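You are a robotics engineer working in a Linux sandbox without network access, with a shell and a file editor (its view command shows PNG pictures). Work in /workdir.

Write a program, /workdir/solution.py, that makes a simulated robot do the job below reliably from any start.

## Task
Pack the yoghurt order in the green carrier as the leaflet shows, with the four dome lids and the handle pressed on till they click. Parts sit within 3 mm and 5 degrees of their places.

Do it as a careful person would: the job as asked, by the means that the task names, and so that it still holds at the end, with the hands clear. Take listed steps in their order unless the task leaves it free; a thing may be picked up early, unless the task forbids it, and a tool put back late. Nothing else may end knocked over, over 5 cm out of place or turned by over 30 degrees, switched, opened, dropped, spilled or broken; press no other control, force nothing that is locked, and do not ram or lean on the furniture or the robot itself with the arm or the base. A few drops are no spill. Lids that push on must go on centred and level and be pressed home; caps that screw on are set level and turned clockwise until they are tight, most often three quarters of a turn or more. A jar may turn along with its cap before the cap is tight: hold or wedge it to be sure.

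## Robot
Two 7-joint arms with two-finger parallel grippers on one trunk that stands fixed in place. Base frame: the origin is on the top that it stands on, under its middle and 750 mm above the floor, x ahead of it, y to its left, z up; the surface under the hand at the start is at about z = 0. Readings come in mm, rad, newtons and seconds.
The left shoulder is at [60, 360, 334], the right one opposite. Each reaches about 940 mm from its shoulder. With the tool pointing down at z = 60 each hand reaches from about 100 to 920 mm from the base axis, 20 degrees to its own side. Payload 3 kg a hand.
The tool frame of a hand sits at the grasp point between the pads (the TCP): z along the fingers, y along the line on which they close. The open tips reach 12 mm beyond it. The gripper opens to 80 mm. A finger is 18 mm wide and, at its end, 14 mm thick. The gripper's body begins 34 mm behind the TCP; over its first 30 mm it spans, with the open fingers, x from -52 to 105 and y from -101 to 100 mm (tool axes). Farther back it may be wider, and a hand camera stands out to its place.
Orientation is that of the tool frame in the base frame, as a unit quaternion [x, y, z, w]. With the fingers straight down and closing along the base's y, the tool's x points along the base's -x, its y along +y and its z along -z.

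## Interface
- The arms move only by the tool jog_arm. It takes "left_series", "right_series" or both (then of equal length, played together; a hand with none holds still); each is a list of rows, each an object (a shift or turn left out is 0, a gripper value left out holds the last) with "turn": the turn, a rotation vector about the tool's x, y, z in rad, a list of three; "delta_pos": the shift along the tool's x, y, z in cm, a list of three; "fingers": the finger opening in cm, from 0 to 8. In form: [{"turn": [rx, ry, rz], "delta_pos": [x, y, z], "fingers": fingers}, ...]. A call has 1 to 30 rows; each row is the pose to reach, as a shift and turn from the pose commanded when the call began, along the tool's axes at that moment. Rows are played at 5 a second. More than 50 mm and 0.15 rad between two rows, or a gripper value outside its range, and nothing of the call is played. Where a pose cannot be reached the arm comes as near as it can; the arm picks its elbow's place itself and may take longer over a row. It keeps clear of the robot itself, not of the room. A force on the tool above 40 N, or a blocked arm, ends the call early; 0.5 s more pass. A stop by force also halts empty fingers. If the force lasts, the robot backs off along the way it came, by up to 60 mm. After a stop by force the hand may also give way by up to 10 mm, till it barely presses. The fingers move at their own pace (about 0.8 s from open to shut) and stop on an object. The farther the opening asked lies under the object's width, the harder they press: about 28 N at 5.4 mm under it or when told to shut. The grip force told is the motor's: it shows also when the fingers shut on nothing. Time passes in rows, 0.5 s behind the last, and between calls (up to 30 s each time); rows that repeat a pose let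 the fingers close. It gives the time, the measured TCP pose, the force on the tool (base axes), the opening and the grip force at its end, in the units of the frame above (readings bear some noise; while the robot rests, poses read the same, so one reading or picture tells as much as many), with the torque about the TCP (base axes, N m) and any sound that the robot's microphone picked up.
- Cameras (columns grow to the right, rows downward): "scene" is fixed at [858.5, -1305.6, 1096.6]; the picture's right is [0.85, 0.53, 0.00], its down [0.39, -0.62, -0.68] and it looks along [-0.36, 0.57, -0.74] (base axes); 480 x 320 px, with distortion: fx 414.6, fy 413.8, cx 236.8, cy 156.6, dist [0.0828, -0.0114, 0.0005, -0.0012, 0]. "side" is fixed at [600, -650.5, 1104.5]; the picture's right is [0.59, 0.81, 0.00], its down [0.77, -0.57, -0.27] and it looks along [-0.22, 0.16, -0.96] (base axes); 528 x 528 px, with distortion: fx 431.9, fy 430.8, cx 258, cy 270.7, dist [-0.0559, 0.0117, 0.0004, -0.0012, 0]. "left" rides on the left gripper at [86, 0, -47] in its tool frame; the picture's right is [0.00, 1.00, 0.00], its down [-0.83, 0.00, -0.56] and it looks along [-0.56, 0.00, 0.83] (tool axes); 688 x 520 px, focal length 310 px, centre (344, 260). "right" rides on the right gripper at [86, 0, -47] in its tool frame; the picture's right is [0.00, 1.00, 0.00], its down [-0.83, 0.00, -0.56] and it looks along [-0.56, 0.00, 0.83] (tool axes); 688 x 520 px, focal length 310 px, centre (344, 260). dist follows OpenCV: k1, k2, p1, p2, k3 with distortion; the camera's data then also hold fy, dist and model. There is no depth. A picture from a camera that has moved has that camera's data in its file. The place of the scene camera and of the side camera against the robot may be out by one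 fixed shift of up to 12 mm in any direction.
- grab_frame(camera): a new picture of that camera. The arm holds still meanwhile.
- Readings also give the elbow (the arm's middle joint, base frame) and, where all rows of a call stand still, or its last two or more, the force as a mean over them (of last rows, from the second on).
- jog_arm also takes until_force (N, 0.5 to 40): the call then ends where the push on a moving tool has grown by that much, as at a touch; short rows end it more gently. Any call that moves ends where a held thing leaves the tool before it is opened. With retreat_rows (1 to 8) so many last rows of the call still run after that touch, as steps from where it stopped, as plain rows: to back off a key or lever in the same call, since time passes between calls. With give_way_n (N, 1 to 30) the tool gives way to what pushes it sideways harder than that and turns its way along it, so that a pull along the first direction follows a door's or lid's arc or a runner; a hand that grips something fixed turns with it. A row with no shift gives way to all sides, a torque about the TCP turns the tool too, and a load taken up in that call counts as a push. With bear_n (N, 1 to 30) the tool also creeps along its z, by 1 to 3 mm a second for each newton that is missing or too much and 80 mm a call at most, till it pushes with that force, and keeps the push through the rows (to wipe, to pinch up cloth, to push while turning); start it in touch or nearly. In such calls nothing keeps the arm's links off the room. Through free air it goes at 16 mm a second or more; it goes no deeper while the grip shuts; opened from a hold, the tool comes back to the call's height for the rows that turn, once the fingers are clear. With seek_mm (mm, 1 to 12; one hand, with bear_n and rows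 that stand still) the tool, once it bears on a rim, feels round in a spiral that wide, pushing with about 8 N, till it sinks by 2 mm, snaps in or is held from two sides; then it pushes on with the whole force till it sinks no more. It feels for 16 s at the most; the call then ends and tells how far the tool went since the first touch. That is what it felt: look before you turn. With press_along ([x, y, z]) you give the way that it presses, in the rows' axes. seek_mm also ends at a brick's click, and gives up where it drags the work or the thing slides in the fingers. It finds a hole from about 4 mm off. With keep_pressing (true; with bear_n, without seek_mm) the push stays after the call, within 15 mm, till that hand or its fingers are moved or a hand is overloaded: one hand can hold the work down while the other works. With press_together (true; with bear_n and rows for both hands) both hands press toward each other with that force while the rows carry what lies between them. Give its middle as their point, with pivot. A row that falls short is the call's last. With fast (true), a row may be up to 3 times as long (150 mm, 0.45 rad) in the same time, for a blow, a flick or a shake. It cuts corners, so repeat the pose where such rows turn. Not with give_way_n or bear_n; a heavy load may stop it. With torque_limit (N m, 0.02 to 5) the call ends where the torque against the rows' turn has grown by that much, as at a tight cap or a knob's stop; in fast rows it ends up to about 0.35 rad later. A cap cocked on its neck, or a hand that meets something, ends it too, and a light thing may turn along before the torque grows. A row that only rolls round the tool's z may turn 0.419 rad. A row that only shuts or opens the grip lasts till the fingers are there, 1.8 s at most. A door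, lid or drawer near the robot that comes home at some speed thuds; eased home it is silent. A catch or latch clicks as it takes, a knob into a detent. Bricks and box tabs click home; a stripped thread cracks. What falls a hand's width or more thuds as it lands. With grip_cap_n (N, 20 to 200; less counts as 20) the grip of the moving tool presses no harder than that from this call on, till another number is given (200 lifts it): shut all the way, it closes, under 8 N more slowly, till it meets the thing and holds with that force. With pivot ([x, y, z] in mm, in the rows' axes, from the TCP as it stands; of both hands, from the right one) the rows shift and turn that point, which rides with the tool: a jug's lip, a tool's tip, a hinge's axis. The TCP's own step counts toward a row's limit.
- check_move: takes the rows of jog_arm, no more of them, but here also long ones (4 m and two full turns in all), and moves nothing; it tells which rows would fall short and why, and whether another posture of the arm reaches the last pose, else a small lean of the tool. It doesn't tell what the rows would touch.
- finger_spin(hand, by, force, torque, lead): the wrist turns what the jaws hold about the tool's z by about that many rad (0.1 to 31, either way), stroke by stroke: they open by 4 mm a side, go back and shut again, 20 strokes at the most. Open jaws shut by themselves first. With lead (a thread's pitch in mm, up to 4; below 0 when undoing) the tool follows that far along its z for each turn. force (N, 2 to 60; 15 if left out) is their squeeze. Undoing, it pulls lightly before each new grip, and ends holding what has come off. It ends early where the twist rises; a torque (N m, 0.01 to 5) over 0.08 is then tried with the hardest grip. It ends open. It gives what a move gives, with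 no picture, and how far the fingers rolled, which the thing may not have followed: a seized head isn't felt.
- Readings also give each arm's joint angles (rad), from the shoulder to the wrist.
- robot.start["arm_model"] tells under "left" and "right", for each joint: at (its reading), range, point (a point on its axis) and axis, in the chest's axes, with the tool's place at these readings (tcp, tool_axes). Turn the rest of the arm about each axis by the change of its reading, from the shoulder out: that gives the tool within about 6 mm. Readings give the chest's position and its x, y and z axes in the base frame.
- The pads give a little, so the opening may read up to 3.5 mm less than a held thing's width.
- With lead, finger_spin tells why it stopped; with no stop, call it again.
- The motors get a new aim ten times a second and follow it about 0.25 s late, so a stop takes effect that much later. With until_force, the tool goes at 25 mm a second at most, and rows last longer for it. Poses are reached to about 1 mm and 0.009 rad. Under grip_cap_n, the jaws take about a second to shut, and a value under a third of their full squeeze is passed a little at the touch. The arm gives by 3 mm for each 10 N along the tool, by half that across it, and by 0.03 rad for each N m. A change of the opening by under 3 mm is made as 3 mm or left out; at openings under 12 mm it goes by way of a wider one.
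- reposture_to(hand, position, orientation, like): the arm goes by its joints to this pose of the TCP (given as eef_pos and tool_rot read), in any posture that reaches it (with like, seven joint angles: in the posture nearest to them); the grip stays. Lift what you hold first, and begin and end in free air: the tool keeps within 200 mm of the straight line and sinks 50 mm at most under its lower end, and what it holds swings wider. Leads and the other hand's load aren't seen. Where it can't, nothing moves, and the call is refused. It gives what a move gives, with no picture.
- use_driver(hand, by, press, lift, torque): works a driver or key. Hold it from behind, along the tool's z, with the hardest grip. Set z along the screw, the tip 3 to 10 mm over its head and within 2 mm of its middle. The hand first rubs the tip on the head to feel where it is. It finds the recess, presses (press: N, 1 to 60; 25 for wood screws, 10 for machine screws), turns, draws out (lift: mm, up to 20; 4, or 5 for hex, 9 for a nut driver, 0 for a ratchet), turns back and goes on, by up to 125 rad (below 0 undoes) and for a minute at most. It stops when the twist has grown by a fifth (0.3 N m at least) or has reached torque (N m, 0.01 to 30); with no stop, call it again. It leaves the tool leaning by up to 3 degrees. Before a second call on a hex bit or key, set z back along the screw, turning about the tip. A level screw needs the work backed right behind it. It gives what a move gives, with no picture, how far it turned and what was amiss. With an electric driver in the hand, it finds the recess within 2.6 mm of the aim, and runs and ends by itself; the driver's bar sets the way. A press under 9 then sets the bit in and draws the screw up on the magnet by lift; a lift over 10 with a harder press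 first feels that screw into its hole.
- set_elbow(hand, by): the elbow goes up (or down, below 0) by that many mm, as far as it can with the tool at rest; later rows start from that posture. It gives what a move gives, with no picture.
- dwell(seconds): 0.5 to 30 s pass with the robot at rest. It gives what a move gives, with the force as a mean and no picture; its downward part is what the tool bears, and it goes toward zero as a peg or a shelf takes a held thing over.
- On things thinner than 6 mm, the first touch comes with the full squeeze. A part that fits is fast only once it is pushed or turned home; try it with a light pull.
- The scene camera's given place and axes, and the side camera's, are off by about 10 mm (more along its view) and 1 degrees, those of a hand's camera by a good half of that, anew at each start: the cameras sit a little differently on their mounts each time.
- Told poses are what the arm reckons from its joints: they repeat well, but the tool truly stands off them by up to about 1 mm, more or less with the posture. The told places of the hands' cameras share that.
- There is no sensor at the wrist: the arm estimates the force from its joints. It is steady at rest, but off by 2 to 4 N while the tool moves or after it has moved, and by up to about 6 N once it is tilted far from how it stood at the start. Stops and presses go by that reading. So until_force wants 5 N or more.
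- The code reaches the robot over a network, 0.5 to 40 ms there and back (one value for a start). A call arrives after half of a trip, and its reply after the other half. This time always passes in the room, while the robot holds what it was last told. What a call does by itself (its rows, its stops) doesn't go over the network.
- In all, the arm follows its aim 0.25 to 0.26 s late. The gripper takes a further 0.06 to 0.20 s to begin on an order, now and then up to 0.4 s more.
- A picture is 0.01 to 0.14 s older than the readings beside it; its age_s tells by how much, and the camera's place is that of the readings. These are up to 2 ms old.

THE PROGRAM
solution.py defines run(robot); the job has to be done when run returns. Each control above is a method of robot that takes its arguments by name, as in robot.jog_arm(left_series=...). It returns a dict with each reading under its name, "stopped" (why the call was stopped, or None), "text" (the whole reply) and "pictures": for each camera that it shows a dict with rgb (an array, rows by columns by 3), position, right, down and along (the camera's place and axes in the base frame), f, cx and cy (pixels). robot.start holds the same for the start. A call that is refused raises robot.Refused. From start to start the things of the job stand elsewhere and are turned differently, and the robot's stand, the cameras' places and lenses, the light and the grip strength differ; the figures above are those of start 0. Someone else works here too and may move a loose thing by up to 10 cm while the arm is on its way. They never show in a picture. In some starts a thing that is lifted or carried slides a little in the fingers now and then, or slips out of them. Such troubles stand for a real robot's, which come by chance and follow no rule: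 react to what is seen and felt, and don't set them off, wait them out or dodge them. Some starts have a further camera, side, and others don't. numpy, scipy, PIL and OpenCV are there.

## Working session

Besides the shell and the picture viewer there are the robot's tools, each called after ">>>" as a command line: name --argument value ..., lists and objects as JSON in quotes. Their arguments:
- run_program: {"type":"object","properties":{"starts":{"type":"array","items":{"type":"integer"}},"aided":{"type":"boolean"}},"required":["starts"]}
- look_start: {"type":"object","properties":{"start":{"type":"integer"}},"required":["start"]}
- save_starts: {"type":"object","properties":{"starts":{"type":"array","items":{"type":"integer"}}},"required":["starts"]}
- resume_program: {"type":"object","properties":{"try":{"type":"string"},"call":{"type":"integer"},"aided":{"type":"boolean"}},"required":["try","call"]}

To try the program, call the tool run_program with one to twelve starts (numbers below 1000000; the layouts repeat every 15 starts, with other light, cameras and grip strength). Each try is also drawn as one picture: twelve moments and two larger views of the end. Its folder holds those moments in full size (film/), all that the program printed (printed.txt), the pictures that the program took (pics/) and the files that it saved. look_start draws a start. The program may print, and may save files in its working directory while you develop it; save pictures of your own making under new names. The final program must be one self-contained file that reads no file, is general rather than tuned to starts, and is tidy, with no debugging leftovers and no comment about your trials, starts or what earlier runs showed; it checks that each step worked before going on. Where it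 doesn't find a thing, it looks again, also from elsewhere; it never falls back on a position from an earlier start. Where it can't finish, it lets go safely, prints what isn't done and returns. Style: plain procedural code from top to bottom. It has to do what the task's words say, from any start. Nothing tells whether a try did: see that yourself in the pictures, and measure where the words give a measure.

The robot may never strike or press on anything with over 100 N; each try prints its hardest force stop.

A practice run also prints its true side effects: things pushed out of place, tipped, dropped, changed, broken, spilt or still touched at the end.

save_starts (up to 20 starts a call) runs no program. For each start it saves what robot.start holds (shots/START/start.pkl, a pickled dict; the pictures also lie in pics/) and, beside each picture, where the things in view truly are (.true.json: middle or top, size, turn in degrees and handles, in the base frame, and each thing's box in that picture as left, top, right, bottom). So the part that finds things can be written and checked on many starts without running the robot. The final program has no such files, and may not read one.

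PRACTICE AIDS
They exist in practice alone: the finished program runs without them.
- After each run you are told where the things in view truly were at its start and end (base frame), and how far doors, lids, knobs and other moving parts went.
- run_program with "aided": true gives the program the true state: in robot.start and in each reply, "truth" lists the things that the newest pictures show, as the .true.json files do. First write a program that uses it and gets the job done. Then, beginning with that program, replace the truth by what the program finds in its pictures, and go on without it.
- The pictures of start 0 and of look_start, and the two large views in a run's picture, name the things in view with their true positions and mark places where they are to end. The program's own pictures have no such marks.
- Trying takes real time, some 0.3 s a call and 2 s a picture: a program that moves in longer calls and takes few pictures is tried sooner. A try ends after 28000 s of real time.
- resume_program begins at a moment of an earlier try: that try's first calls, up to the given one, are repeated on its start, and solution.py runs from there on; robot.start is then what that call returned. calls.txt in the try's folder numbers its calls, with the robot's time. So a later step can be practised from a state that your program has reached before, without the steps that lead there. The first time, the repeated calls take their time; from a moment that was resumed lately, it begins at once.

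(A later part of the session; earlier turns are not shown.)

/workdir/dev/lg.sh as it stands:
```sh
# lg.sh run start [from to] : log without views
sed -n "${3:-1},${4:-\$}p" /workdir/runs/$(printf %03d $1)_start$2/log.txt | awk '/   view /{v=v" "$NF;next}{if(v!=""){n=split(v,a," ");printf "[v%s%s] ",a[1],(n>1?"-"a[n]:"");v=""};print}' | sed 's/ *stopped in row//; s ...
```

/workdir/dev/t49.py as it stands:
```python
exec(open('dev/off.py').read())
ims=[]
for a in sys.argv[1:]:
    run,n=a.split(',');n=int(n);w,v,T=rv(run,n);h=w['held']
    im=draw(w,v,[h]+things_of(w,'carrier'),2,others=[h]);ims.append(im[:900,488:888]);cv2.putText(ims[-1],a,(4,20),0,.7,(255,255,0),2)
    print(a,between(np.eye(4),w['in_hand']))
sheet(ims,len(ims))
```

>>> run_program --starts '[0,5,6,8,11,13,14,17,22,24,25,27]' --aided true

```text
start 0: the program ran to its end; ended at 847 s after 601 calls; force stops 0; side effects: none; picture: runs/012_start0/film.png
truly, at the start (base frame, mm): pot carrier middle [363.0, -453.0, 25.0], turned 180.0 degrees; yoghurt pot middle [239.0, -776.0, 38.0], turned -170.0 degrees; granola tub middle [582.0, -78.0, 16.0], turned 133.0 degrees; birch spoon middle [320.0, -285.0, 62.0], turned 90.0 degrees; yoghurt pot middle [251.0, -619.0, 38.0], turned -94.0 degrees; berry tub middle [549.0, -423.0, 19.0], turned 169.0 degrees; birch spoon middle [320.0, -235.0, 62.0], turned 90.0 degrees; yoghurt pot middle [361.0, -673.0, 38.0], turned 96.0 degrees; granola tub middle [421.0, -271.0, 19.0], turned -105.0 degrees; birch spoon middle [320.0, -185.0, 62.0], turned 90.0 degrees; yoghurt pot middle [404.0, -824.0, 38.0], turned -175.0 degrees; berry tub middle [528.0, -175.0, 19.0], turned -81.0 degrees; birch spoon middle [320.0, -135.0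, 62.0], turned 90.0 degrees; honey portion middle [454.0, -119.0, 31.0], turned -180.0 degrees; honey portion middle [524.0, -351.0, 31.0], turned -13.0 degrees; dome lid middle [570.0, -689.0, 19.0], turned 67.0 degrees
truly, at the end (base frame, mm): pot carrier middle [367.0, -453.0, 25.0], turned -180.0 degrees; yoghurt pot middle [322.0, -497.0, 42.0], turned -139.0 degrees; granola tub middle [412.0, -496.0, 75.0], turned 56.0 degrees; birch spoon middle [266.0, -509.0, 64.0], turned 1.0 degrees; yoghurt pot middle [412.0, -497.0, 42.0], turned -68.0 degrees; berry tub middle [322.0, -497.0, 75.0], turned 142.0 degrees; birch spoon middle [467.0, -396.0, 64.0], turned 1.0 degrees; yoghurt pot middle [411.0, -407.0, 42.0], turned 128.0 degrees; granola tub middle [322.0, -408.0, 75.0], turned -98.0 degrees; birch spoon middle [265.0, -400.0, 64.0], turned 0.0 degrees; yoghurt pot middle [322.0, -408.0, 42.0], turned -131.0 degrees; berry tub middle [411.0, -407.0, 75.0], turned -92.0 degrees; birch spoon middle [360.0, -101.0, 34.0], turned -101.0 degrees; honey portion middle [468.0, -452.0, 43.0], turned 144.0 degrees; honey portion middle [266.0, -453.0, 43.0], turned -8.0 degrees; dome lid middle [412.0, -497.0, 80.0], turned 94.0 degrees
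Not packed: spoon, handle
t 847 real 1422 views 207 elbow -74

start 5: the program ran to its end; ended at 792 s after 542 calls; force stops 0; side effects: none; picture: runs/012_start5/film.png
truly, at the start (base frame, mm): pot carrier middle [370.0, -500.0, 25.0], turned 90.0 degrees; yoghurt pot middle [233.0, -564.0, 38.0], turned -69.0 degrees; granola tub middle [420.0, -300.0, 19.0], turned 90.0 degrees; birch spoon middle [320.0, -285.0, 62.0], turned 90.0 degrees; yoghurt pot middle [288.0, -821.0, 38.0], turned 101.0 degrees; berry tub middle [494.0, -245.0, 19.0], turned 170.0 degrees; birch spoon middle [320.0, -235.0, 62.0], turned 90.0 degrees; yoghurt pot middle [534.0, -500.0, 38.0], turned 71.0 degrees; granola tub middle [508.0, -56.0, 17.0], turned 148.0 degrees; birch spoon middle [320.0, -185.0, 62.0], turned 90.0 degrees; yoghurt pot middle [376.0, -779.0, 38.0], turned 85.0 degrees; berry tub middle [520.0, -402.0, 19.0], turned -43.0 degrees; birch spoon middle [320.0, -135.0, 62.0], turned 90.0 degrees; honey portion middle [390.0, -69.0, 31.0], turned -67.0 degrees; honey portion middle [501.0, -143.0, 31.0], turned 178.0 degrees; dome lid middle [515.0, -657.0, 20.0], turned -62.0 degrees
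truly, at the end (base frame, mm): pot carrier middle [371.0, -501.0, 25.0], turned 90.0 degrees; yoghurt pot middle [416.0, -547.0, 42.0], turned -68.0 degrees; granola tub middle [325.0, -546.0, 75.0], turned 45.0 degrees; birch spoon middle [425.0, -602.0, 64.0], turned 89.0 degrees; yoghurt pot middle [417.0, -456.0, 42.0], turned 142.0 degrees; berry tub middle [416.0, -547.0, 75.0], turned 127.0 degrees; birch spoon middle [427.0, -401.0, 64.0], turned 90.0 degrees; yoghurt pot middle [326.0, -546.0, 42.0], turned 44.0 degrees; granola tub middle [416.0, -455.0, 75.0], turned 71.0 degrees; birch spoon middle [315.0, -602.0, 64.0], turned 88.0 degrees; yoghurt pot middle [326.0, -456.0, 42.0], turned 126.0 degrees; berry tub middle [326.0, -457.0, 75.0], turned -54.0 degrees; birch spoon middle [316.0, -400.0, 64.0], turned 90.0 degrees; honey portion middle [371.0, -602.0, 43.0], turned -159.0 degrees; honey portion middle [372.0, -400.0, 43.0], turned 137.0 degrees; dome lid middle [326.0, -456.0, 80.0], turned -51.0 degrees
The order is packed.
t 792 real 1363 views 168 elbow -23

start 6: the program ran to its end; ended at 645 s after 421 calls; force stops 0; side effects: none; picture: runs/012_start6/film.png
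truly, at the start (base frame, mm): pot carrier middle [447.0, -455.0, 25.0], turned -4.0 degrees; yoghurt pot middle [273.0, -812.0, 38.0], turned -109.0 degrees; granola tub middle [564.0, -216.0, 16.0], turned -106.0 degrees; birch spoon middle [308.0, -288.0, 62.0], turned 91.0 degrees; yoghurt pot middle [255.0, -529.0, 38.0], turned -88.0 degrees; berry tub middle [564.0, -308.0, 16.0], turned 120.0 degrees; birch spoon middle [307.0, -238.0, 62.0], turned 91.0 degrees; yoghurt pot middle [373.0, -610.0, 38.0], turned -135.0 degrees; granola tub middle [385.0, -210.0, 19.0], turned -126.0 degrees; birch spoon middle [307.0, -188.0, 62.0], turned 91.0 degrees; yoghurt pot middle [377.0, -714.0, 38.0], turned -48.0 degrees; berry tub middle [552.0, -53.0, 16.0], turned -72.0 degrees; birch spoon middle [307.0, -138.0, 62.0], turned 91.0 degrees; honey portion middle [374.0, -78.0, 31.0], turned -172.0 degrees; honey portion middle [467.0, -143.0, 31.0], turned 94.0 degrees; dome lid middle [487.0, -638.0, 20.0], turned 99.0 degrees
truly, at the end (base frame, mm): pot carrier middle [448.0, -455.0, 25.0], turned -4.0 degrees; yoghurt pot middle [401.0, -497.0, 42.0], turned -85.0 degrees; granola tub middle [407.0, -406.0, 75.0], turned -128.0 degrees; birch spoon middle [344.0, -503.0, 64.0], turned -4.0 degrees; yoghurt pot middle [489.0, -503.0, 42.0], turned -69.0 degrees; berry tub middle [401.0, -498.0, 75.0], turned 22.0 degrees; birch spoon middle [553.0, -408.0, 64.0], turned -4.0 degrees; yoghurt pot middle [496.0, -413.0, 42.0], turned -100.0 degrees; granola tub middle [489.0, -502.0, 75.0], turned -131.0 degrees; birch spoon middle [545.0, -516.0, 64.0], turned -5.0 degrees; yoghurt pot middle [407.0, -406.0, 42.0], turned -16.0 degrees; berry tub middle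 [496.0, -413.0, 75.0], turned -120.0 degrees; birch spoon middle [352.0, -395.0, 64.0], turned -4.0 degrees; honey portion middle [549.0, -461.0, 43.0], turned 117.0 degrees; honey portion middle [347.0, -448.0, 43.0], turned 64.0 degrees; dome lid middle [496.0, -413.0, 80.0], turned 118.0 degrees
The order is packed.
t 645 real 1102 views 132 elbow -134

start 8: the program ran to its end; ended at 1129 s after 761 calls; force stops 0; side effects: none; picture: runs/012_start8/film.png
truly, at the start (base frame, mm): pot carrier middle [308.0, -452.0, 25.0], turned 90.0 degrees; yoghurt pot middle [175.0, -676.0, 38.0], turned -43.0 degrees; granola tub middle [500.0, -165.0, 19.0], turned 173.0 degrees; birch spoon middle [258.0, -237.0, 62.0], turned 90.0 degrees; yoghurt pot middle [250.0, -880.0, 38.0], turned -115.0 degrees; berry tub middle [507.0, -395.0, 18.0], turned 138.0 degrees; birch spoon middle [257.0, -187.0, 62.0], turned 90.0 degrees; yoghurt pot middle [367.0, -625.0, 38.0], turned -179.0 degrees; granola tub middle [372.0, -272.0, 19.0], turned -114.0 degrees; birch spoon middle [257.0, -137.0, 62.0], turned 90.0 degrees; yoghurt pot middle [302.0, -790.0, 38.0], turned -7.0 degrees; berry tub middle [332.0, -54.0, 19.0], turned -142.0 degrees; birch spoon middle [257.0, -87.0, 62.0], turned 90.0 degrees; honey portion middle [467.0, -58.0, 31.0], turned 73.0 degrees; honey portion middle [483.0, -317.0, 31.0], turned -159.0 degrees; dome lid middle [443.0, -744.0, 20.0], turned 46.0 degrees
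truly, at the end (base frame, mm): pot carrier middle [311.0, -450.0, 25.0], turned 90.0 degrees; yoghurt pot middle [265.0, -494.0, 42.0], turned -7.0 degrees; granola tub middle [265.0, -495.0, 75.0], turned 132.0 degrees; birch spoon middle [258.0, -237.0, 62.0], turned 90.0 degrees; yoghurt pot middle [356.0, -405.0, 42.0], turned -58.0 degrees; berry tub middle [356.0, -494.0, 75.0], turned 126.0 degrees; birch spoon middle [258.0, -187.0, 62.0], turned 90.0 degrees; yoghurt pot middle [356.0, -495.0, 42.0], turned -153.0 degrees; granola tub middle [356.0, -404.0, 75.0], turned 172.0 degrees; birch spoon middle [257.0, -137.0, 62.0], turned 90.0 degrees; yoghurt pot middle [265.0, -405.0, 42.0], turned -6.0 degrees; berry tub middle [265.0, -405.0, 75.0], turned 157.0 degrees; birch spoon middle [257.0, -87.0, 62.0], turned 90.0 degrees; honey portion middle [467.0, -58.0, 31.0], turned 73.0 degrees; honey portion middle [483.0, -317.0, 31.0], turned -159.0 degrees; dome lid middle [265.0, -405.0, 80.0], turned 35.0 degrees
Not packed: lid, honey, honey, spoon, spoon, spoon, spoon, handle
t 1129 real 1756 views 240 elbow -150

start 11: the program ran to its end; ended at 643 s after 411 calls; force stops 0; side effects: none; picture: runs/012_start11/film.png
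truly, at the start (base frame, mm): pot carrier middle [362.0, -483.0, 25.0], turned 90.0 degrees; yoghurt pot middle [219.0, -460.0, 38.0], turned 24.0 degrees; granola tub middle [413.0, -283.0, 19.0], turned 90.0 degrees; birch spoon middle [314.0, -267.0, 62.0], turned 90.0 degrees; yoghurt pot middle [248.0, -743.0, 38.0], turned -138.0 degrees; berry tub middle [516.0, -351.0, 19.0], turned -35.0 degrees; birch spoon middle [314.0, -217.0, 62.0], turned 90.0 degrees; yoghurt pot middle [363.0, -668.0, 38.0], turned -170.0 degrees; granola tub middle [425.0, -185.0, 19.0], turned 43.0 degrees; birch spoon middle [314.0, -167.0, 62.0], turned 90.0 degrees; yoghurt pot middle [570.0, -723.0, 35.0], turned -27.0 degrees; berry tub middle [506.0, -192.0, 19.0], turned 90.0 degrees; birch spoon middle [315.0, -117.0, 62.0], turned 90.0 degrees; honey portion middle [388.0, -89.0, 31.0], turned -143.0 degrees; honey portion middle [534.0, -127.0, 31.0], turned 68.0 degrees; dome lid middle [546.0, -521.0, 20.0], turned -9.0 degrees
truly, at the end (base frame, mm): pot carrier middle [362.0, -484.0, 25.0], turned 90.0 degrees; yoghurt pot middle [407.0, -530.0, 42.0], turned 27.0 degrees; granola tub middle [406.0, -439.0, 75.0], turned 53.0 degrees; birch spoon middle [308.0, -585.0, 64.0], turned 90.0 degrees; yoghurt pot middle [317.0, -529.0, 42.0], turned -109.0 degrees; berry tub middle [316.0, -439.0, 75.0], turned -18.0 degrees; birch spoon middle [416.0, -585.0, 64.0], turned 90.0 degrees; yoghurt pot middle [316.0, -439.0, 42.0], turned -149.0 degrees; granola tub middle [317.0, -530.0, 75.0], turned -2.0 degrees; birch spoon middle [417.0, -384.0, 64.0], turned 90.0 degrees; yoghurt pot middle [406.0, -439.0, 42.0], turned 35.0 degrees; berry tub middle [407.0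, -530.0, 75.0], turned 27.0 degrees; birch spoon middle [307.0, -382.0, 64.0], turned 91.0 degrees; honey portion middle [362.0, -383.0, 43.0], turned 166.0 degrees; honey portion middle [361.0, -585.0, 43.0], turned -47.0 degrees; dome lid middle [317.0, -529.0, 80.0], turned -20.0 degrees
The order is packed.
t 643 real 1238 views 127 elbow -64

start 13: the program ran to its end; ended at 694 s after 423 calls; force stops 0; side effects: none; picture: runs/012_start13/film.png
truly, at the start (base frame, mm): pot carrier middle [318.0, -455.0, 25.0], turned 90.0 degrees; yoghurt pot middle [193.0, -735.0, 38.0], turned 68.0 degrees; granola tub middle [367.0, -255.0, 19.0], turned 90.0 degrees; birch spoon middle [267.0, -241.0, 62.0], turned 90.0 degrees; yoghurt pot middle [277.0, -852.0, 38.0], turned -96.0 degrees; berry tub middle [505.0, -326.0, 19.0], turned -86.0 degrees; birch spoon middle [267.0, -191.0, 62.0], turned 90.0 degrees; yoghurt pot middle [323.0, -655.0, 38.0], turned 90.0 degrees; granola tub middle [392.0, -6.0, 16.0], turned 41.0 degrees; birch spoon middle [267.0, -141.0, 62.0], turned 90.0 degrees; yoghurt pot middle [342.0, -744.0, 38.0], turned -150.0 degrees; berry tub middle [495.0, -46.0, 19.0], turned -51.0 degrees; birch spoon middle [267.0, -91.0, 62.0], turned 90.0 degrees; honey portion middle [461.0, -242.0, 31.0], turned 18.0 degrees; honey portion middle [312.0, 17.0, 17.0], turned -177.0 degrees; dome lid middle [469.0, -464.0, 20.0], turned -121.0 degrees
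truly, at the end (base frame, mm): pot carrier middle [319.0, -457.0, 25.0], turned 90.0 degrees; yoghurt pot middle [365.0, -502.0, 42.0], turned 100.0 degrees; granola tub middle [364.0, -413.0, 75.0], turned 54.0 degrees; birch spoon middle [373.0, -558.0, 64.0], turned 90.0 degrees; yoghurt pot middle [275.0, -502.0, 42.0], turned -61.0 degrees; berry tub middle [365.0, -502.0, 75.0], turned -88.0 degrees; birch spoon middle [373.0, -356.0, 64.0], turned 90.0 degrees; yoghurt pot middle [365.0, -412.0, 42.0], turned 116.0 degrees; granola tub middle [275.0, -503.0, 75.0], turned -10.0 degrees; birch spoon middle [264.0, -558.0, 64.0], turned 90.0 degrees; yoghurt pot middle [275.0, -411.0, 42.0], turned -142.0 degrees; berry tub middle [275.0, -412.0, 75.0], turned -120.0 degrees; birch spoon middle [263.0, -356.0, 64.0], turned 90.0 degrees; honey portion middle [319.0, -356.0, 43.0], turned 9.0 degrees; honey portion middle [320.0, -557.0, 43.0], turned -127.0 degrees; dome lid middle [275.0, -411.0, 80.0], turned -126.0 degrees
The order is packed.
t 694 real 1335 views 131 elbow -33

start 14: the program ran to its end; ended at 687 s after 457 calls; force stops 0; side effects: none; picture: runs/012_start14/film.png
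truly, at the start (base frame, mm): pot carrier middle [402.0, -442.0, 25.0], turned -70.0 degrees; yoghurt pot middle [181.0, -566.0, 38.0], turned 62.0 degrees; granola tub middle [337.0, -242.0, 19.0], turned 92.0 degrees; birch spoon middle [237.0, -229.0, 62.0], turned 92.0 degrees; yoghurt pot middle [242.0, -751.0, 38.0], turned 11.0 degrees; berry tub middle [455.0, -246.0, 19.0], turned -4.0 degrees; birch spoon middle [236.0, -179.0, 62.0], turned 92.0 degrees; yoghurt pot middle [303.0, -643.0, 38.0], turned 92.0 degrees; granola tub middle [335.0, -150.0, 19.0], turned 92.0 degrees; birch spoon middle [234.0, -129.0, 62.0], turned 92.0 degrees; yoghurt pot middle [355.0, -739.0, 38.0], turned 177.0 degrees; berry tub middle [464.0, -152.0, 19.0], turned 33.0 degrees; birch spoon middle [233.0, -79.0, 62.0], turned 92.0 degrees; honey portion middle [373.0, -11.0, 31.0], turned 175.0 degrees; honey portion middle [354.0, -78.0, 31.0], turned -26.0 degrees; dome lid middle [433.0, -639.0, 20.0], turned 92.0 degrees
truly, at the end (base frame, mm): pot carrier middle [402.0, -442.0, 25.0], turned -69.0 degrees; yoghurt pot middle [460.0, -468.0, 42.0], turned 101.0 degrees; granola tub middle [428.0, -384.0, 75.0], turned 41.0 degrees; birch spoon middle [489.0, -518.0, 64.0], turned 112.0 degrees; yoghurt pot middle [376.0, -500.0, 42.0], turned 41.0 degrees; berry tub middle [344.0, -415.0, 75.0], turned -36.0 degrees; birch spoon middle [386.0, -556.0, 64.0], turned 110.0 degrees; yoghurt pot middle [429.0, -384.0, 42.0], turned 142.0 degrees; granola tub middle [377.0, -499.0, 75.0], turned 13.0 degrees; birch spoon middle [418.0, -329.0, 64.0], turned 110.0 degrees; yoghurt pot middle [343.0, -415.0, 42.0], turned -151.0 degrees; berry tub middle [460.0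, -468.0, 75.0], turned -47.0 degrees; birch spoon middle [314.0, -367.0, 64.0], turned 111.0 degrees; honey portion middle [438.0, -537.0, 43.0], turned 57.0 degrees; honey portion middle [367.0, -347.0, 43.0], turned -44.0 degrees; dome lid middle [343.0, -415.0, 80.0], turned 115.0 degrees
Not packed: handle
t 687 real 1272 views 155 elbow -59

start 17: the program ran to its end; ended at 694 s after 429 calls; force stops 0; side effects: none; picture: runs/012_start17/film.png
truly, at the start (base frame, mm): pot carrier middle [363.0, -426.0, 25.0], turned 160.0 degrees; yoghurt pot middle [145.0, -615.0, 25.0], turned -79.0 degrees; granola tub middle [343.0, -197.0, 19.0], turned 76.0 degrees; birch spoon middle [266.0, -212.0, 62.0], turned 93.0 degrees; yoghurt pot middle [241.0, -811.0, 38.0], turned -28.0 degrees; berry tub middle [504.0, -236.0, 19.0], turned 112.0 degrees; birch spoon middle [263.0, -162.0, 62.0], turned 93.0 degrees; yoghurt pot middle [356.0, -637.0, 38.0], turned 111.0 degrees; granola tub middle [517.0, -28.0, 16.0], turned 166.0 degrees; birch spoon middle [261.0, -112.0, 62.0], turned 93.0 degrees; yoghurt pot middle [363.0, -735.0, 38.0], turned 173.0 degrees; berry tub middle [355.0, -94.0, 19.0], turned -119.0 degrees; birch spoon middle [258.0, -62.0, 62.0], turned 93.0 degrees; honey portion middle [351.0, -1.0, 31.0], turned -79.0 degrees; honey portion middle [429.0, -199.0, 31.0], turned 39.0 degrees; dome lid middle [472.0, -617.0, 20.0], turned 93.0 degrees
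truly, at the end (base frame, mm): pot carrier middle [364.0, -427.0, 25.0], turned 160.0 degrees; yoghurt pot middle [422.0, -401.0, 42.0], turned -29.0 degrees; granola tub middle [390.0, -485.0, 75.0], turned 47.0 degrees; birch spoon middle [478.0, -411.0, 64.0], turned 160.0 degrees; yoghurt pot middle [337.0, -369.0, 42.0], turned 38.0 degrees; berry tub middle [305.0, -454.0, 75.0], turned 75.0 degrees; birch spoon middle [439.0, -514.0, 64.0], turned -20.0 degrees; yoghurt pot middle [305.0, -454.0, 42.0], turned 141.0 degrees; granola tub middle [338.0, -369.0, 75.0], turned 139.0 degrees; birch spoon middle [289.0, -339.0, 64.0], turned 160.0 degrees; yoghurt pot middle [390.0, -485.0, 42.0], turned -174.0 degrees; berry tub middle [423.0, -401.0, 75.0], turned -168.0 degrees; birch spoon middle [250.0, -443.0, 64.0], turned -20.0 degrees; honey portion middle [459.0, -462.0, 43.0], turned -161.0 degrees; honey portion middle [269.0, -392.0, 43.0], turned -8.0 degrees; dome lid middle [390.0, -485.0, 80.0], turned 104.0 degrees
The order is packed.
t 694 real 1249 views 134 elbow -169

start 22: the program ran to its end; ended at 1026 s after 710 calls; force stops 0; side effects: none; picture: runs/012_start22/film.png
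truly, at the start (base frame, mm): pot carrier middle [360.0, -453.0, 25.0], turned 92.0 degrees; yoghurt pot middle [231.0, -620.0, 38.0], turned -75.0 degrees; granola tub middle [421.0, -36.0, 19.0], turned 67.0 degrees; birch spoon middle [303.0, -240.0, 62.0], turned 92.0 degrees; yoghurt pot middle [317.0, -795.0, 38.0], turned -98.0 degrees; berry tub middle [524.0, -281.0, 19.0], turned -55.0 degrees; birch spoon middle [302.0, -190.0, 62.0], turned 92.0 degrees; yoghurt pot middle [359.0, -684.0, 38.0], turned -5.0 degrees; granola tub middle [454.0, -129.0, 19.0], turned 89.0 degrees; birch spoon middle [300.0, -140.0, 62.0], turned 92.0 degrees; yoghurt pot middle [509.0, -527.0, 38.0], turned -12.0 degrees; berry tub middle [498.0, -413.0, 19.0], turned -103.0 degrees; birch spoon middle [299.0, -90.0, 62.0], turned 92.0 degrees; honey portion middle [585.0, -122.0, 17.0], turned 93.0 degrees; honey portion middle [512.0, -41.0, 31.0], turned -162.0 degrees; dome lid middle [527.0, -634.0, 20.0], turned -167.0 degrees
truly, at the end (base frame, mm): pot carrier middle [361.0, -453.0, 25.0], turned 92.0 degrees; yoghurt pot middle [409.0, -496.0, 42.0], turned -43.0 degrees; granola tub middle [317.0, -498.0, 75.0], turned 4.0 degrees; birch spoon middle [303.0, -354.0, 64.0], turned 92.0 degrees; yoghurt pot middle [318.0, -499.0, 42.0], turned -74.0 degrees; berry tub middle [313.0, -410.0, 75.0], turned -65.0 degrees; birch spoon middle [420.0, -552.0, 64.0], turned 91.0 degrees; yoghurt pot middle [405.0, -407.0, 42.0], turned 36.0 degrees; granola tub middle [405.0, -406.0, 75.0], turned 71.0 degrees; birch spoon middle [414.0, -350.0, 64.0], turned 92.0 degrees; yoghurt pot middle [314.0, -410.0, 42.0], turned -10.0 degrees; berry tub middle [409.0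, -496.0, 75.0], turned -115.0 degrees; birch spoon middle [310.0, -556.0, 64.0], turned -88.0 degrees; honey portion middle [365.0, -554.0, 43.0], turned -96.0 degrees; honey portion middle [358.0, -352.0, 43.0], turned -100.0 degrees; dome lid middle [314.0, -410.0, 80.0], turned -120.0 degrees
Not packed: handle
t 1026 real 1582 views 234 elbow -112

start 24: the program ran to its end; ended at 739 s after 446 calls; force stops 0; side effects: none; picture: runs/012_start24/film.png
truly, at the start (base frame, mm): pot carrier middle [320.0, -450.0, 25.0], turned 90.0 degrees; yoghurt pot middle [230.0, -650.0, 38.0], turned 90.0 degrees; granola tub middle [473.0, -384.0, 19.0], turned 130.0 degrees; birch spoon middle [270.0, -235.0, 62.0], turned 90.0 degrees; yoghurt pot middle [144.0, -733.0, 34.0], turned -90.0 degrees; berry tub middle [489.0, -216.0, 19.0], turned -25.0 degrees; birch spoon middle [270.0, -185.0, 62.0], turned 90.0 degrees; yoghurt pot middle [370.0, -684.0, 38.0], turned -15.0 degrees; granola tub middle [363.0, -216.0, 19.0], turned 15.0 degrees; birch spoon middle [270.0, -135.0, 62.0], turned 90.0 degrees; yoghurt pot middle [332.0, -765.0, 38.0], turned 96.0 degrees; berry tub middle [528.0, -96.0, 16.0], turned -76.0 degrees; birch spoon middle [270.0, -85.0, 62.0], turned 90.0 degrees; honey portion middle [415.0, -36.0, 31.0], turned 59.0 degrees; honey portion middle [472.0, -17.0, 31.0], turned 2.0 degrees; dome lid middle [527.0, -562.0, 17.0], turned 36.0 degrees
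truly, at the end (base frame, mm): pot carrier middle [320.0, -451.0, 25.0], turned 90.0 degrees; yoghurt pot middle [275.0, -497.0, 42.0], turned 120.0 degrees; granola tub middle [275.0, -497.0, 75.0], turned 106.0 degrees; birch spoon middle [264.0, -350.0, 64.0], turned 91.0 degrees; yoghurt pot middle [364.0, -496.0, 42.0], turned -82.0 degrees; berry tub middle [364.0, -496.0, 75.0], turned -61.0 degrees; birch spoon middle [376.0, -552.0, 64.0], turned 90.0 degrees; yoghurt pot middle [365.0, -406.0, 42.0], turned 16.0 degrees; granola tub middle [364.0, -407.0, 75.0], turned -32.0 degrees; birch spoon middle [374.0, -349.0, 64.0], turned 90.0 degrees; yoghurt pot middle [275.0, -406.0, 42.0], turned 135.0 degrees; berry tub middle [276.0, -406.0, 75.0], turned -142.0 degrees; birch spoon middle [264.0, -553.0, 64.0], turned -90.0 degrees; honey portion middle [319.0, -350.0, 43.0], turned 17.0 degrees; honey portion middle [320.0, -552.0, 43.0], turned -126.0 degrees; dome lid middle [275.0, -406.0, 80.0], turned 18.0 degrees
The order is packed.
t 739 real 1333 views 139 elbow -29

start 25: the program ran to its end; ended at 692 s after 437 calls; force stops 0; side effects: none; picture: runs/012_start25/film.png
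truly, at the start (base frame, mm): pot carrier middle [395.0, -460.0, 25.0], turned 170.0 degrees; yoghurt pot middle [172.0, -652.0, 38.0], turned 107.0 degrees; granola tub middle [331.0, -257.0, 19.0], turned 60.0 degrees; birch spoon middle [259.0, -243.0, 62.0], turned 90.0 degrees; yoghurt pot middle [193.0, -557.0, 38.0], turned 83.0 degrees; berry tub middle [437.0, -278.0, 19.0], turned -172.0 degrees; birch spoon middle [259.0, -193.0, 62.0], turned 90.0 degrees; yoghurt pot middle [361.0, -644.0, 38.0], turned -22.0 degrees; granola tub middle [372.0, -109.0, 19.0], turned -169.0 degrees; birch spoon middle [258.0, -143.0, 62.0], turned 90.0 degrees; yoghurt pot middle [370.0, -752.0, 38.0], turned 98.0 degrees; berry tub middle [512.0, -10.0, 16.0], turned 43.0 degrees; birch spoon middle [258.0, -93.0, 62.0], turned 90.0 degrees; honey portion middle [547.0, -227.0, 17.0], turned 90.0 degrees; honey portion middle [418.0, 20.0, 17.0], turned 6.0 degrees; dome lid middle [484.0, -653.0, 20.0], turned -4.0 degrees
truly, at the end (base frame, mm): pot carrier middle [394.0, -461.0, 25.0], turned 170.0 degrees; yoghurt pot middle [447.0, -426.0, 42.0], turned 168.0 degrees; granola tub middle [430.0, -514.0, 75.0], turned 12.0 degrees; birch spoon middle [484.0, -532.0, 64.0], turned -10.0 degrees; yoghurt pot middle [430.0, -514.0, 42.0], turned 109.0 degrees; berry tub middle [447.0, -426.0, 75.0], turned -153.0 degrees; birch spoon middle [503.0, -425.0, 64.0], turned -11.0 degrees; yoghurt pot middle [342.0, -498.0, 42.0], turned -21.0 degrees; granola tub middle [358.0, -409.0, 75.0], turned 142.0 degrees; birch spoon middle [285.0, -497.0, 64.0], turned -9.0 degrees; yoghurt pot middle [358.0, -409.0, 42.0], turned 134.0 degrees; berry tub middle [341.0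, -498.0, 75.0], turned -2.0 degrees; birch spoon middle [305.0, -387.0, 64.0], turned -10.0 degrees; honey portion middle [295.0, -442.0, 43.0], turned -100.0 degrees; honey portion middle [494.0, -479.0, 43.0], turned 145.0 degrees; dome lid middle [447.0, -426.0, 80.0], turned 20.0 degrees
The order is packed.
t 692 real 1233 views 137 elbow -65

start 27: the program ran to its end; ended at 642 s after 413 calls; force stops 0; side effects: none; picture: runs/012_start27/film.png
truly, at the start (base frame, mm): pot carrier middle [370.0, -509.0, 25.0], turned 90.0 degrees; yoghurt pot middle [123.0, -515.0, 30.0], turned 93.0 degrees; granola tub middle [550.0, -509.0, 19.0], turned -92.0 degrees; birch spoon middle [319.0, -294.0, 62.0], turned 90.0 degrees; yoghurt pot middle [247.0, -689.0, 38.0], turned 107.0 degrees; berry tub middle [539.0, -326.0, 19.0], turned 138.0 degrees; birch spoon middle [319.0, -244.0, 62.0], turned 90.0 degrees; yoghurt pot middle [414.0, -696.0, 38.0], turned 105.0 degrees; granola tub middle [433.0, -294.0, 19.0], turned 62.0 degrees; birch spoon middle [319.0, -194.0, 62.0], turned 90.0 degrees; yoghurt pot middle [416.0, -799.0, 38.0], turned -36.0 degrees; berry tub middle [563.0, -210.0, 19.0], turned 123.0 degrees; birch spoon middle [319.0, -144.0, 62.0], turned 90.0 degrees; honey portion middle [541.0, -34.0, 17.0], turned 0.0 degrees; honey portion middle [390.0, -109.0, 31.0], turned -25.0 degrees; dome lid middle [513.0, -650.0, 20.0], turned -139.0 degrees
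truly, at the end (base frame, mm): pot carrier middle [370.0, -510.0, 25.0], turned 90.0 degrees; yoghurt pot middle [415.0, -554.0, 42.0], turned 63.0 degrees; granola tub middle [415.0, -465.0, 75.0], turned -85.0 degrees; birch spoon middle [316.0, -409.0, 64.0], turned 90.0 degrees; yoghurt pot middle [415.0, -465.0, 42.0], turned 129.0 degrees; berry tub middle [415.0, -554.0, 75.0], turned 91.0 degrees; birch spoon middle [425.0, -611.0, 64.0], turned 90.0 degrees; yoghurt pot middle [325.0, -554.0, 42.0], turned 112.0 degrees; granola tub middle [325.0, -554.0, 75.0], turned 23.0 degrees; birch spoon middle [425.0, -409.0, 64.0], turned 89.0 degrees; yoghurt pot middle [324.0, -466.0, 42.0], turned -28.0 degrees; berry tub middle [324.0, -465.0, 75.0], turned 86.0 degrees; birch spoon middle [316.0, -611.0, 64.0], turned -90.0 degrees; honey portion middle [370.0, -610.0, 43.0], turned 22.0 degrees; honey portion middle [369.0, -409.0, 43.0], turned -73.0 degrees; dome lid middle [325.0, -554.0, 80.0], turned -146.0 degrees
The order is packed.
t 642 real 1182 views 130 elbow -4
```

```bash
cd /workdir; grep -hE "SLIP|LOST" runs/012_*/log.txt /dev/null | cut -c1-100; grep -cE "SLID" runs/012_*/log.txt | tr '\n' ' '; echo; W=150 sh dev/lg.sh 12 0 | awk '/PLAN spoon/{p++} p>=4' | grep -vE " carrier 0.[4-9]| rack 0.[4-9]|gripped|lifted" | head -60
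```

```text
 236.9 c140 SLIP granola [ 453.5 -128.7   81.6] 35.10
 236.9 c140 LOST 35.10 0.10 [ 453.5 -128.7   81.6]
 337.2 c201 SLIP lid [ 398.4 -434.   178.2] 32.70
 337.2 c201 LOST 32.70 0.10 [ 398.4 -434.   178.2]
 874.2 c561 SLIP lid [ 414.6 -715.9   43. ] 35.00
1083.8 c721 LOST 53.10 19.20 [ 372.9 -538.2  242.6]
1085.4 c722 SLIP lid [ 372.2 -537.4  242.4] 77.90
runs/012_start0/log.txt:5 runs/012_start11/log.txt:0 runs/012_start13/log.txt:0 runs/012_start14/log.txt:0 runs/012_start17/log.txt:0 runs/012_start22/log.txt:6 runs/012_start24/log.txt:0 runs/012_start25/log.txt:0 runs/012_start27/log.txt:1 runs/012_start5/log.txt:2 runs/012_start6/log.txt:0 runs/012_start8/log.txt:2 
 758.1 c520 PLAN spoon (101, 55) [327.7 -245.3 63.4] 2.31 cost 5.61 lean 30.00 w 23 drop 16 True
 762.1 c523 see 0.32 71 [0.2 -0.2 -0. ] 2.39 err [-0.5 0.3 1.3] tilt 2
 763.9 c525 see 0.32 74 [0.1 0.1 0.1] 2.48 err [-0.3 0.5 1.1] tilt 2
[v172] 769.1 c529 held 0.38 0.62 83 [-0. -0.4 0.3] [0.2 0.4 0.2] 23.10 17.50 err [-0.7 -0.4 0.8] tilt 2 
 769.1 c529 bring ((3.7), 16, array([1.3, -0.5, -1.6, 2.6, 0. , 0.7, 1.3]))
[v173] 773.2 c531 held 0.76 0.77 84 [0.4 -0.1 -0.3] [-0. -0.1 -0. ] 23.10 17.70 err [-0.4 0.8 1.9] tilt 0 
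[v174] 774.8 c533 held 0.73 0.75 83 [0.4 -0.1 -0.3] [-0.1 -0.1 0.1] 23.10 18.10 err [-0.6 0.6 1.5] tilt 0 
 778.0 c535 inserted -0.22 [-1.4, 1.3, 2.8] 23.10
 781.0 c538 confirm 0.70 68 [-0. 0.7 0.7] 1.42 err [0. 1.2 0.4] tilt 2
 781.0 c538 no plan spoon
 789.3 c544 cands spoon []
 813.3 c569 cands spoon []
 813.3 c569 no plan spoon
 821.9 c575 cands spoon []
 842.2 c599 cands spoon []
```

```bash
cd /workdir && for s in 14 22; do echo == $s; W=150 sh dev/lg.sh 12 $s | awk '/PLAN handle/{p++} p>=1' | grep -vE " carrier 0.[4-9]| rack 0.[4-9]" | head -28; done
```

```text
== 14
== 22
 690.7 c415 PLAN handle (0, 0) [238.9 -165.6 80.2] 0.62 cost 3.70 lean 30.00 w 4 drop 0 True
 694.9 c418 see 0.48 75 [0.5 1.3 0.8] 1.35 
 696.6 c420 see 0.47 75 [-0.7 0.1 0.1] 1.96 
 701.0 c422 gripped 3.70 20.00
 702.8 c423 lifted 3.70 19.70
[v133] 702.8 c424 held 0.23 0.73 24 [-11.5 0.2 -10.7] [0. -21.5 -0. ] 3.70 19.70 SLID
 702.8 c424 bring ((1.1), 0, array([-0.5, -0.1, -0.2, 2.6, 0.6, 1.3, 0.5]))
[v134] 710.5 c429 held 0.40 0.43 24 [0.5 0. -0.4] [-0. 0.4 0. ] 3.70 20.30 
[v135] 712.1 c431 held 0.41 0.46 24 [0.4 0.2 -0.2] [0. 0.4 -0. ] 3.70 20.60 
 715.0 c433 ! 7 FORCE None [14.8 0.6 -12.6] 
 715.0 c433 inserted 22.40 [-0.4, -3.6, 0.1] 3.70
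[v136] 716.1 c435 held 0.32 0.35 24 [0.5 0.2 -0.2] [-0. 0.4 0. ] 3.70 20.30 
 719.0 c437 ! 6 FORCE None [15.1 0.1 -12.1] 
 719.0 c437 inserted 22.40 [-0.9, -0.2, -0.3] 3.70
[v137] 720.1 c439 held 0.33 0.52 21 [17.7 -0.1 10.2] [0. 17. -0.] 3.70 19.70 SLID
 734.1 c448 bring ((0.7), 0, array([-0.6, -0.3, 0. , 2.7, 0.6, 1.1, 0.6]))
[v141] 735.3 c450 held 0.28 0.45 23 [1.4 -0.1 0.4] [-0. -2.3 0. ] 3.70 19.80 
[v142] 737.0 c452 held 0.40 0.47 23 [0.6 0. -0.4] [0. 0.2 -0. ] 3.70 20.00 
 740.5 c454 ! 10 FORCE None [6.1 0.1 -8.7] 
 740.5 c454 inserted 13.62 [-0.7, -0.6, -0.3] 3.70
[v143] 741.9 c456 held 0.33 0.69 58 [15.7 -0. 8.3] [0. 15.1 -0. ] 3.70 19.80 SLID
[v144-146] 756.0 c467 bring ((1.1), 0, array([-0.5, -0.4, -0. , 2.8, 0.4, 0.9, 0.8]))
[v147] 758.5 c470 held 0.12 0.40 22 [-19.6 0.1 -7.2] [-0. -13.7 0. ] 3.70 19.90 SLID
[v148-150] 772.2 c481 bring ((0.9), 0, array([1.2, -0.3, -0.2, 2.8, -0.4, 1.2, -0.3]))
[v151] 775.8 c484 held 0.31 0.71 21 [-10.5 0.1 -5.3] [-0. -6.2 -0. ] 3.70 20.10 SLID
[v152-154] 784.4 c491 bring ((1.2), 0, array([1.5, -0.3, -0.5, 2.7, -0.4, 1.4, -0.2]))
[v155] 787.6 c493 held 0.64 0.70 21 [-0.1 -0. 0. ] [0. 0.2 -0. ] 3.70 20.70 
[v156] 789.2 c495 held 0.60 0.66 21 [-0.1 -0. 0.1] [-0. 0.1 -0. ] 3.70 19.80 
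```

```bash
cd /workdir && python3 dev/t49.py 12:22,133 12:22,134 12:22,143 12:22,147; W=150 sh dev/lg.sh 12 14 | tail -12;  W=170 sh dev/lg.sh 12 0 | awk '/PLAN spoon/{p++} p>=1 && p<4' | grep -vE " carrier 0.[4-9]| rack 0.[4-9]|gripped|lifted" | head -60
```

```text
12:22,133 (array([-66.45,   0.  , 115.09]), array([-0.  ,  2.62, -0.  ]))
12:22,134 (array([-97.71,   0.24,  87.37]), array([ 0.  ,  2.24, -0.  ]))
12:22,143 (array([-65.71,   0.1 , 110.36]), array([ 0. ,  2.5, -0. ]))
12:22,147 (array([-33.94,   0.07, 127.63]), array([ 0.  ,  2.76, -0.  ]))
[v136-138] 646.3 c425 rack 0.75 188 [0.1 0.1 -0.5]
 646.3 c425 no plan handle
[v139-141] 655.7 c431 rack 0.83 168 [0.2 -0.1 0.3]
 655.7 c431 no plan handle
[v142-144] 660.6 c437 carrier 0.58 180 [-0.3 0.7 0.4]
 660.6 c437 rack 0.84 167 [-0.4 0.1 0.2]
 660.6 c437 no plan handle
[v145-147] 669.4 c443 rack 0.78 188 [0.2 -0.1 -0.5]
 669.4 c443 no plan handle
[v148-150] 678.5 c449 rack 0.80 187 [-0.1 -0. 0.3]
 678.5 c449 no plan handle
[v151-153] 683.5 c455 rack 0.81 203 [-0.4 0. 0.4]
 508.3 c304 PLAN spoon (-101, 55) [320.3 -134.7 63.1] 0.19 cost 9.08 lean 40.00 w 2 drop 0 True
 513.3 c307 see 0.29 36 [1.2 -0.4 -0.1] 1.12 err [1.2 0.1 1.2] tilt 0
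 515.1 c309 see 0.30 42 [0.4 -0.2 -0.1] 0.96 err [2. 0.1 1. ] tilt 0
[v99] 520.7 c313 held 0.29 0.53 34 [5.4 -0.8 3.8] [-0. -0.1 -0. ] 2.00 16.60 err [1.2 -6. 1.6] tilt 1 SLID
 520.7 c313 bring ((0.8), 0, array([-0.2, -0.2, 0.1, 2.8, -0.1, 1.2, -0.1]))
[v100] 523.7 c316 held 0.38 0.44 28 [3. -0.2 2.8] [-0. -0.4 -0. ] 2.00 16.90 err [-10. -1.1 1. ] tilt 1 
[v101] 525.3 c318 held 0.39 0.43 42 [0.9 -0.2 0.7] [0. 2.8 -0. ] 2.00 16.80 err [-7.7 -1.1 1.2] tilt 0 
 527.6 c320 ! 4 FORCE None [18.1 -0.6 -22.7] 
 527.6 c320 inserted 29.04 [0.2, 1.6, -0.2] 2.00
[v102] 528.6 c322 held 0.21 0.37 40 [-0.6 -0.9 -1. ] [0. 2.8 -0. ] 2.00 17.00 err [-5.2 -1.8 1.9] tilt 1 
 530.9 c324 ! 4 FORCE None [17.9 0.5 -23. ] 
 530.9 c324 inserted 29.16 [0.1, 2.8, 1.0] 2.00
[v103] 531.8 c326 held 0.32 0.38 38 [-0.4 -0.5 -0.6] [0. 3.5 -0. ] 2.00 16.80 err [-4. -1.9 1.5] tilt 2 
 534.1 c328 ! 4 FORCE None [16.9 0.1 -23.4] 
 534.1 c328 inserted 28.85 [-0.2, 1.3, 0.8] 2.00
[v104] 535.0 c330 held 0.27 0.42 42 [2.8 1.3 2.6] [0. 1.8 -0. ] 2.00 16.90 err [-8.6 -0.1 0.3] tilt 3 
 537.5 c332 ! 4 FORCE None [17.7 0.3 -22.8] 
 537.5 c332 inserted 28.91 [0.1, 2.0, 0.7] 2.00
[v105] 538.4 c334 held 0.21 0.47 40 [-0.2 -0.6 -0.6] [-0. -1.8 0. ] 2.00 17.20 err [-8.2 -1.2 0.9] tilt 1 
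 540.6 c336 ! 4 FORCE None [15.5 0.1 -24.7] 
 540.6 c336 inserted 29.18 [0.2, 1.2, 2.2] 2.00
[v106] 541.5 c338 held 0.22 0.50 44 [6.3 -0.3 1.3] [0. 2.9 -0. ] 2.00 17.10 err [-14. -1.1 3.1] tilt 6 SLID
 549.6 c346 bring ((2.4), 0, array([-0.2, -0.3, 0.1, 2.9, -0.1, 1.2, -0.1]))
[v110] 551.8 c348 held 0.34 0.48 46 [2.1 -0.1 1.7] [0. 2. -0.] 2.00 17.10 err [-16. -0.7 3.4] tilt 5 
[v111] 553.4 c350 held 0.42 0.49 46 [1.4 -0.1 0.9] [0. 0.1 -0. ] 2.00 16.70 err [-18.2 -1.3 2.8] tilt 6 
 555.7 c352 ! 3 FORCE None [16. 0.2 -26.1] 
 555.7 c352 inserted 30.62 [-0.6, 1.9, 2.0] 2.00
[v112] 556.6 c354 held 0.48 0.48 48 [-0. -0. -0.3] [-0. 0.5 0. ] 2.00 16.90 err [-16.3 -0.9 3.3] tilt 6 
 558.9 c356 ! 3 FORCE None [16.4 -0.5 -25.8] 
 558.9 c356 inserted 30.54 [0.6, 2.2, -0.3] 2.00
[v113] 559.8 c358 held 0.37 0.46 46 [0.9 -0.3 0.5] [0. -0.4 -0. ] 2.00 16.60 err [-17.3 -1.6 2.8] tilt 6 
 562.0 c360 ! 3 FORCE None [15.9 0.5 -25.9] 
 562.0 c360 inserted 30.36 [-0.8, 1.7, 1.1] 2.00
[v114] 562.9 c362 held 0.24 0.39 48 [2.9 0.1 2.1] [0. 3.2 -0. ] 2.00 17.10 err [-20.7 -1. 1.2] tilt 8 
 565.1 c364 ! 4 FORCE None [14.3 -0.4 -25.9] 
 565.1 c364 inserted 29.57 [-0.1, 1.9, 1.3] 2.00
[v115] 566.0 c366 held 0.29 0.41 46 [-0.1 -0.3 -0.3] [0. -1.5 -0. ] 2.00 16.60 err [-20.3 -1.8 2. ] tilt 7 
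 568.4 c368 ! 4 FORCE None [13.8 0.5 -25.4] 
 568.4 c368 inserted 28.89 [-1.4, 1.8, -0.3] 2.00
[v116] 569.3 c370 held 0.13 0.44 50 [6.7 0.1 0.3] [0. 2.7 -0. ] 2.00 17.00 SLID
 582.0 c379 bring ((5.3), 8, array([-1.3, -1.2, 1.4, 2.8, 0.9, 1.6, -0.9]))
[v120] 586.0 c382 held 0.12 0.16 34 [0. -0.7 0.1] [-0. -6.4 0. ] 2.00 16.90 err [-22.5 -3.2 5. ] tilt 6 
[v121] 587.6 c384 held 0.34 0.40 50 [1. -0.1 0.4] [-0. 1.4 0. ] 2.00 16.60 err [-23.2 -1.4 4.3] tilt 6 
 589.8 c386 ! 3 FORCE None [11.8 -0.3 -21.4] 
 589.8 c386 inserted 24.42 [-0.3, 4.1, 1.0] 2.00
[v122] 590.5 c388 held 0.21 0.47 48 [0.8 -0.4 0.4] [-0. 0.4 0. ] 2.00 16.70 err [-23.1 -2.4 4.7] tilt 6 
 592.6 c390 ! 3 FORCE None [11.3 0.6 -22.2] 
 592.6 c390 inserted 24.88 [-2.3, 3.9, 1.6] 2.00
[v123] 593.4 c392 held 0.25 0.40 50 [1.7 -0.2 0.9] [0. -0.3 0. ] 2.00 16.80 
 595.4 c394 ! 2 FORCE None [11.2 -0.1 -22.2] 
 595.4 c394 inserted 24.86 [-0.6, 1.9, 0.9] 2.00
[v124] 596.1 c396 held 0.21 0.41 50 [2.5 -0.1 1.6] [-0. 1.4 0. ] 2.00 17.00 
 598.4 c398 ! 3 FORCE None [11.1 0.2 -20.9] 
 598.4 c398 inserted 23.67 [1.0, 2.7, 1.4] 2.00
[v125] 599.3 c400 held 0.25 0.38 52 [-1.1 -0.3 -1.2] [0. 1. -0.] 2.00 16.50 
 601.6 c402 ! 3 FORCE None [9. -0.2 -22.4] 
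 601.6 c402 inserted 24.09 [-2.9, 2.4, 1.2] 2.00
[v126] 602.3 c404 held 0.13 0.41 21 [-15.6 1.8 -2.6] [0. -14.4 0. ] 2.00 16.50 err [-5.2 -0.6 -0.3] tilt 4 SLID
 613.0 c412 bring ((1.1), 0, array([0.5, 0.1, 0.5, 2.5, -0.4, 1.2, -0.3]))
[v130] 617.2 c415 held 0.29 0.41 30 [-0.4 -0.4 -0.4] [-0. 1.2 -0. ] 2.00 16.90 err [1.4 -4.7 1. ] tilt 14 
```

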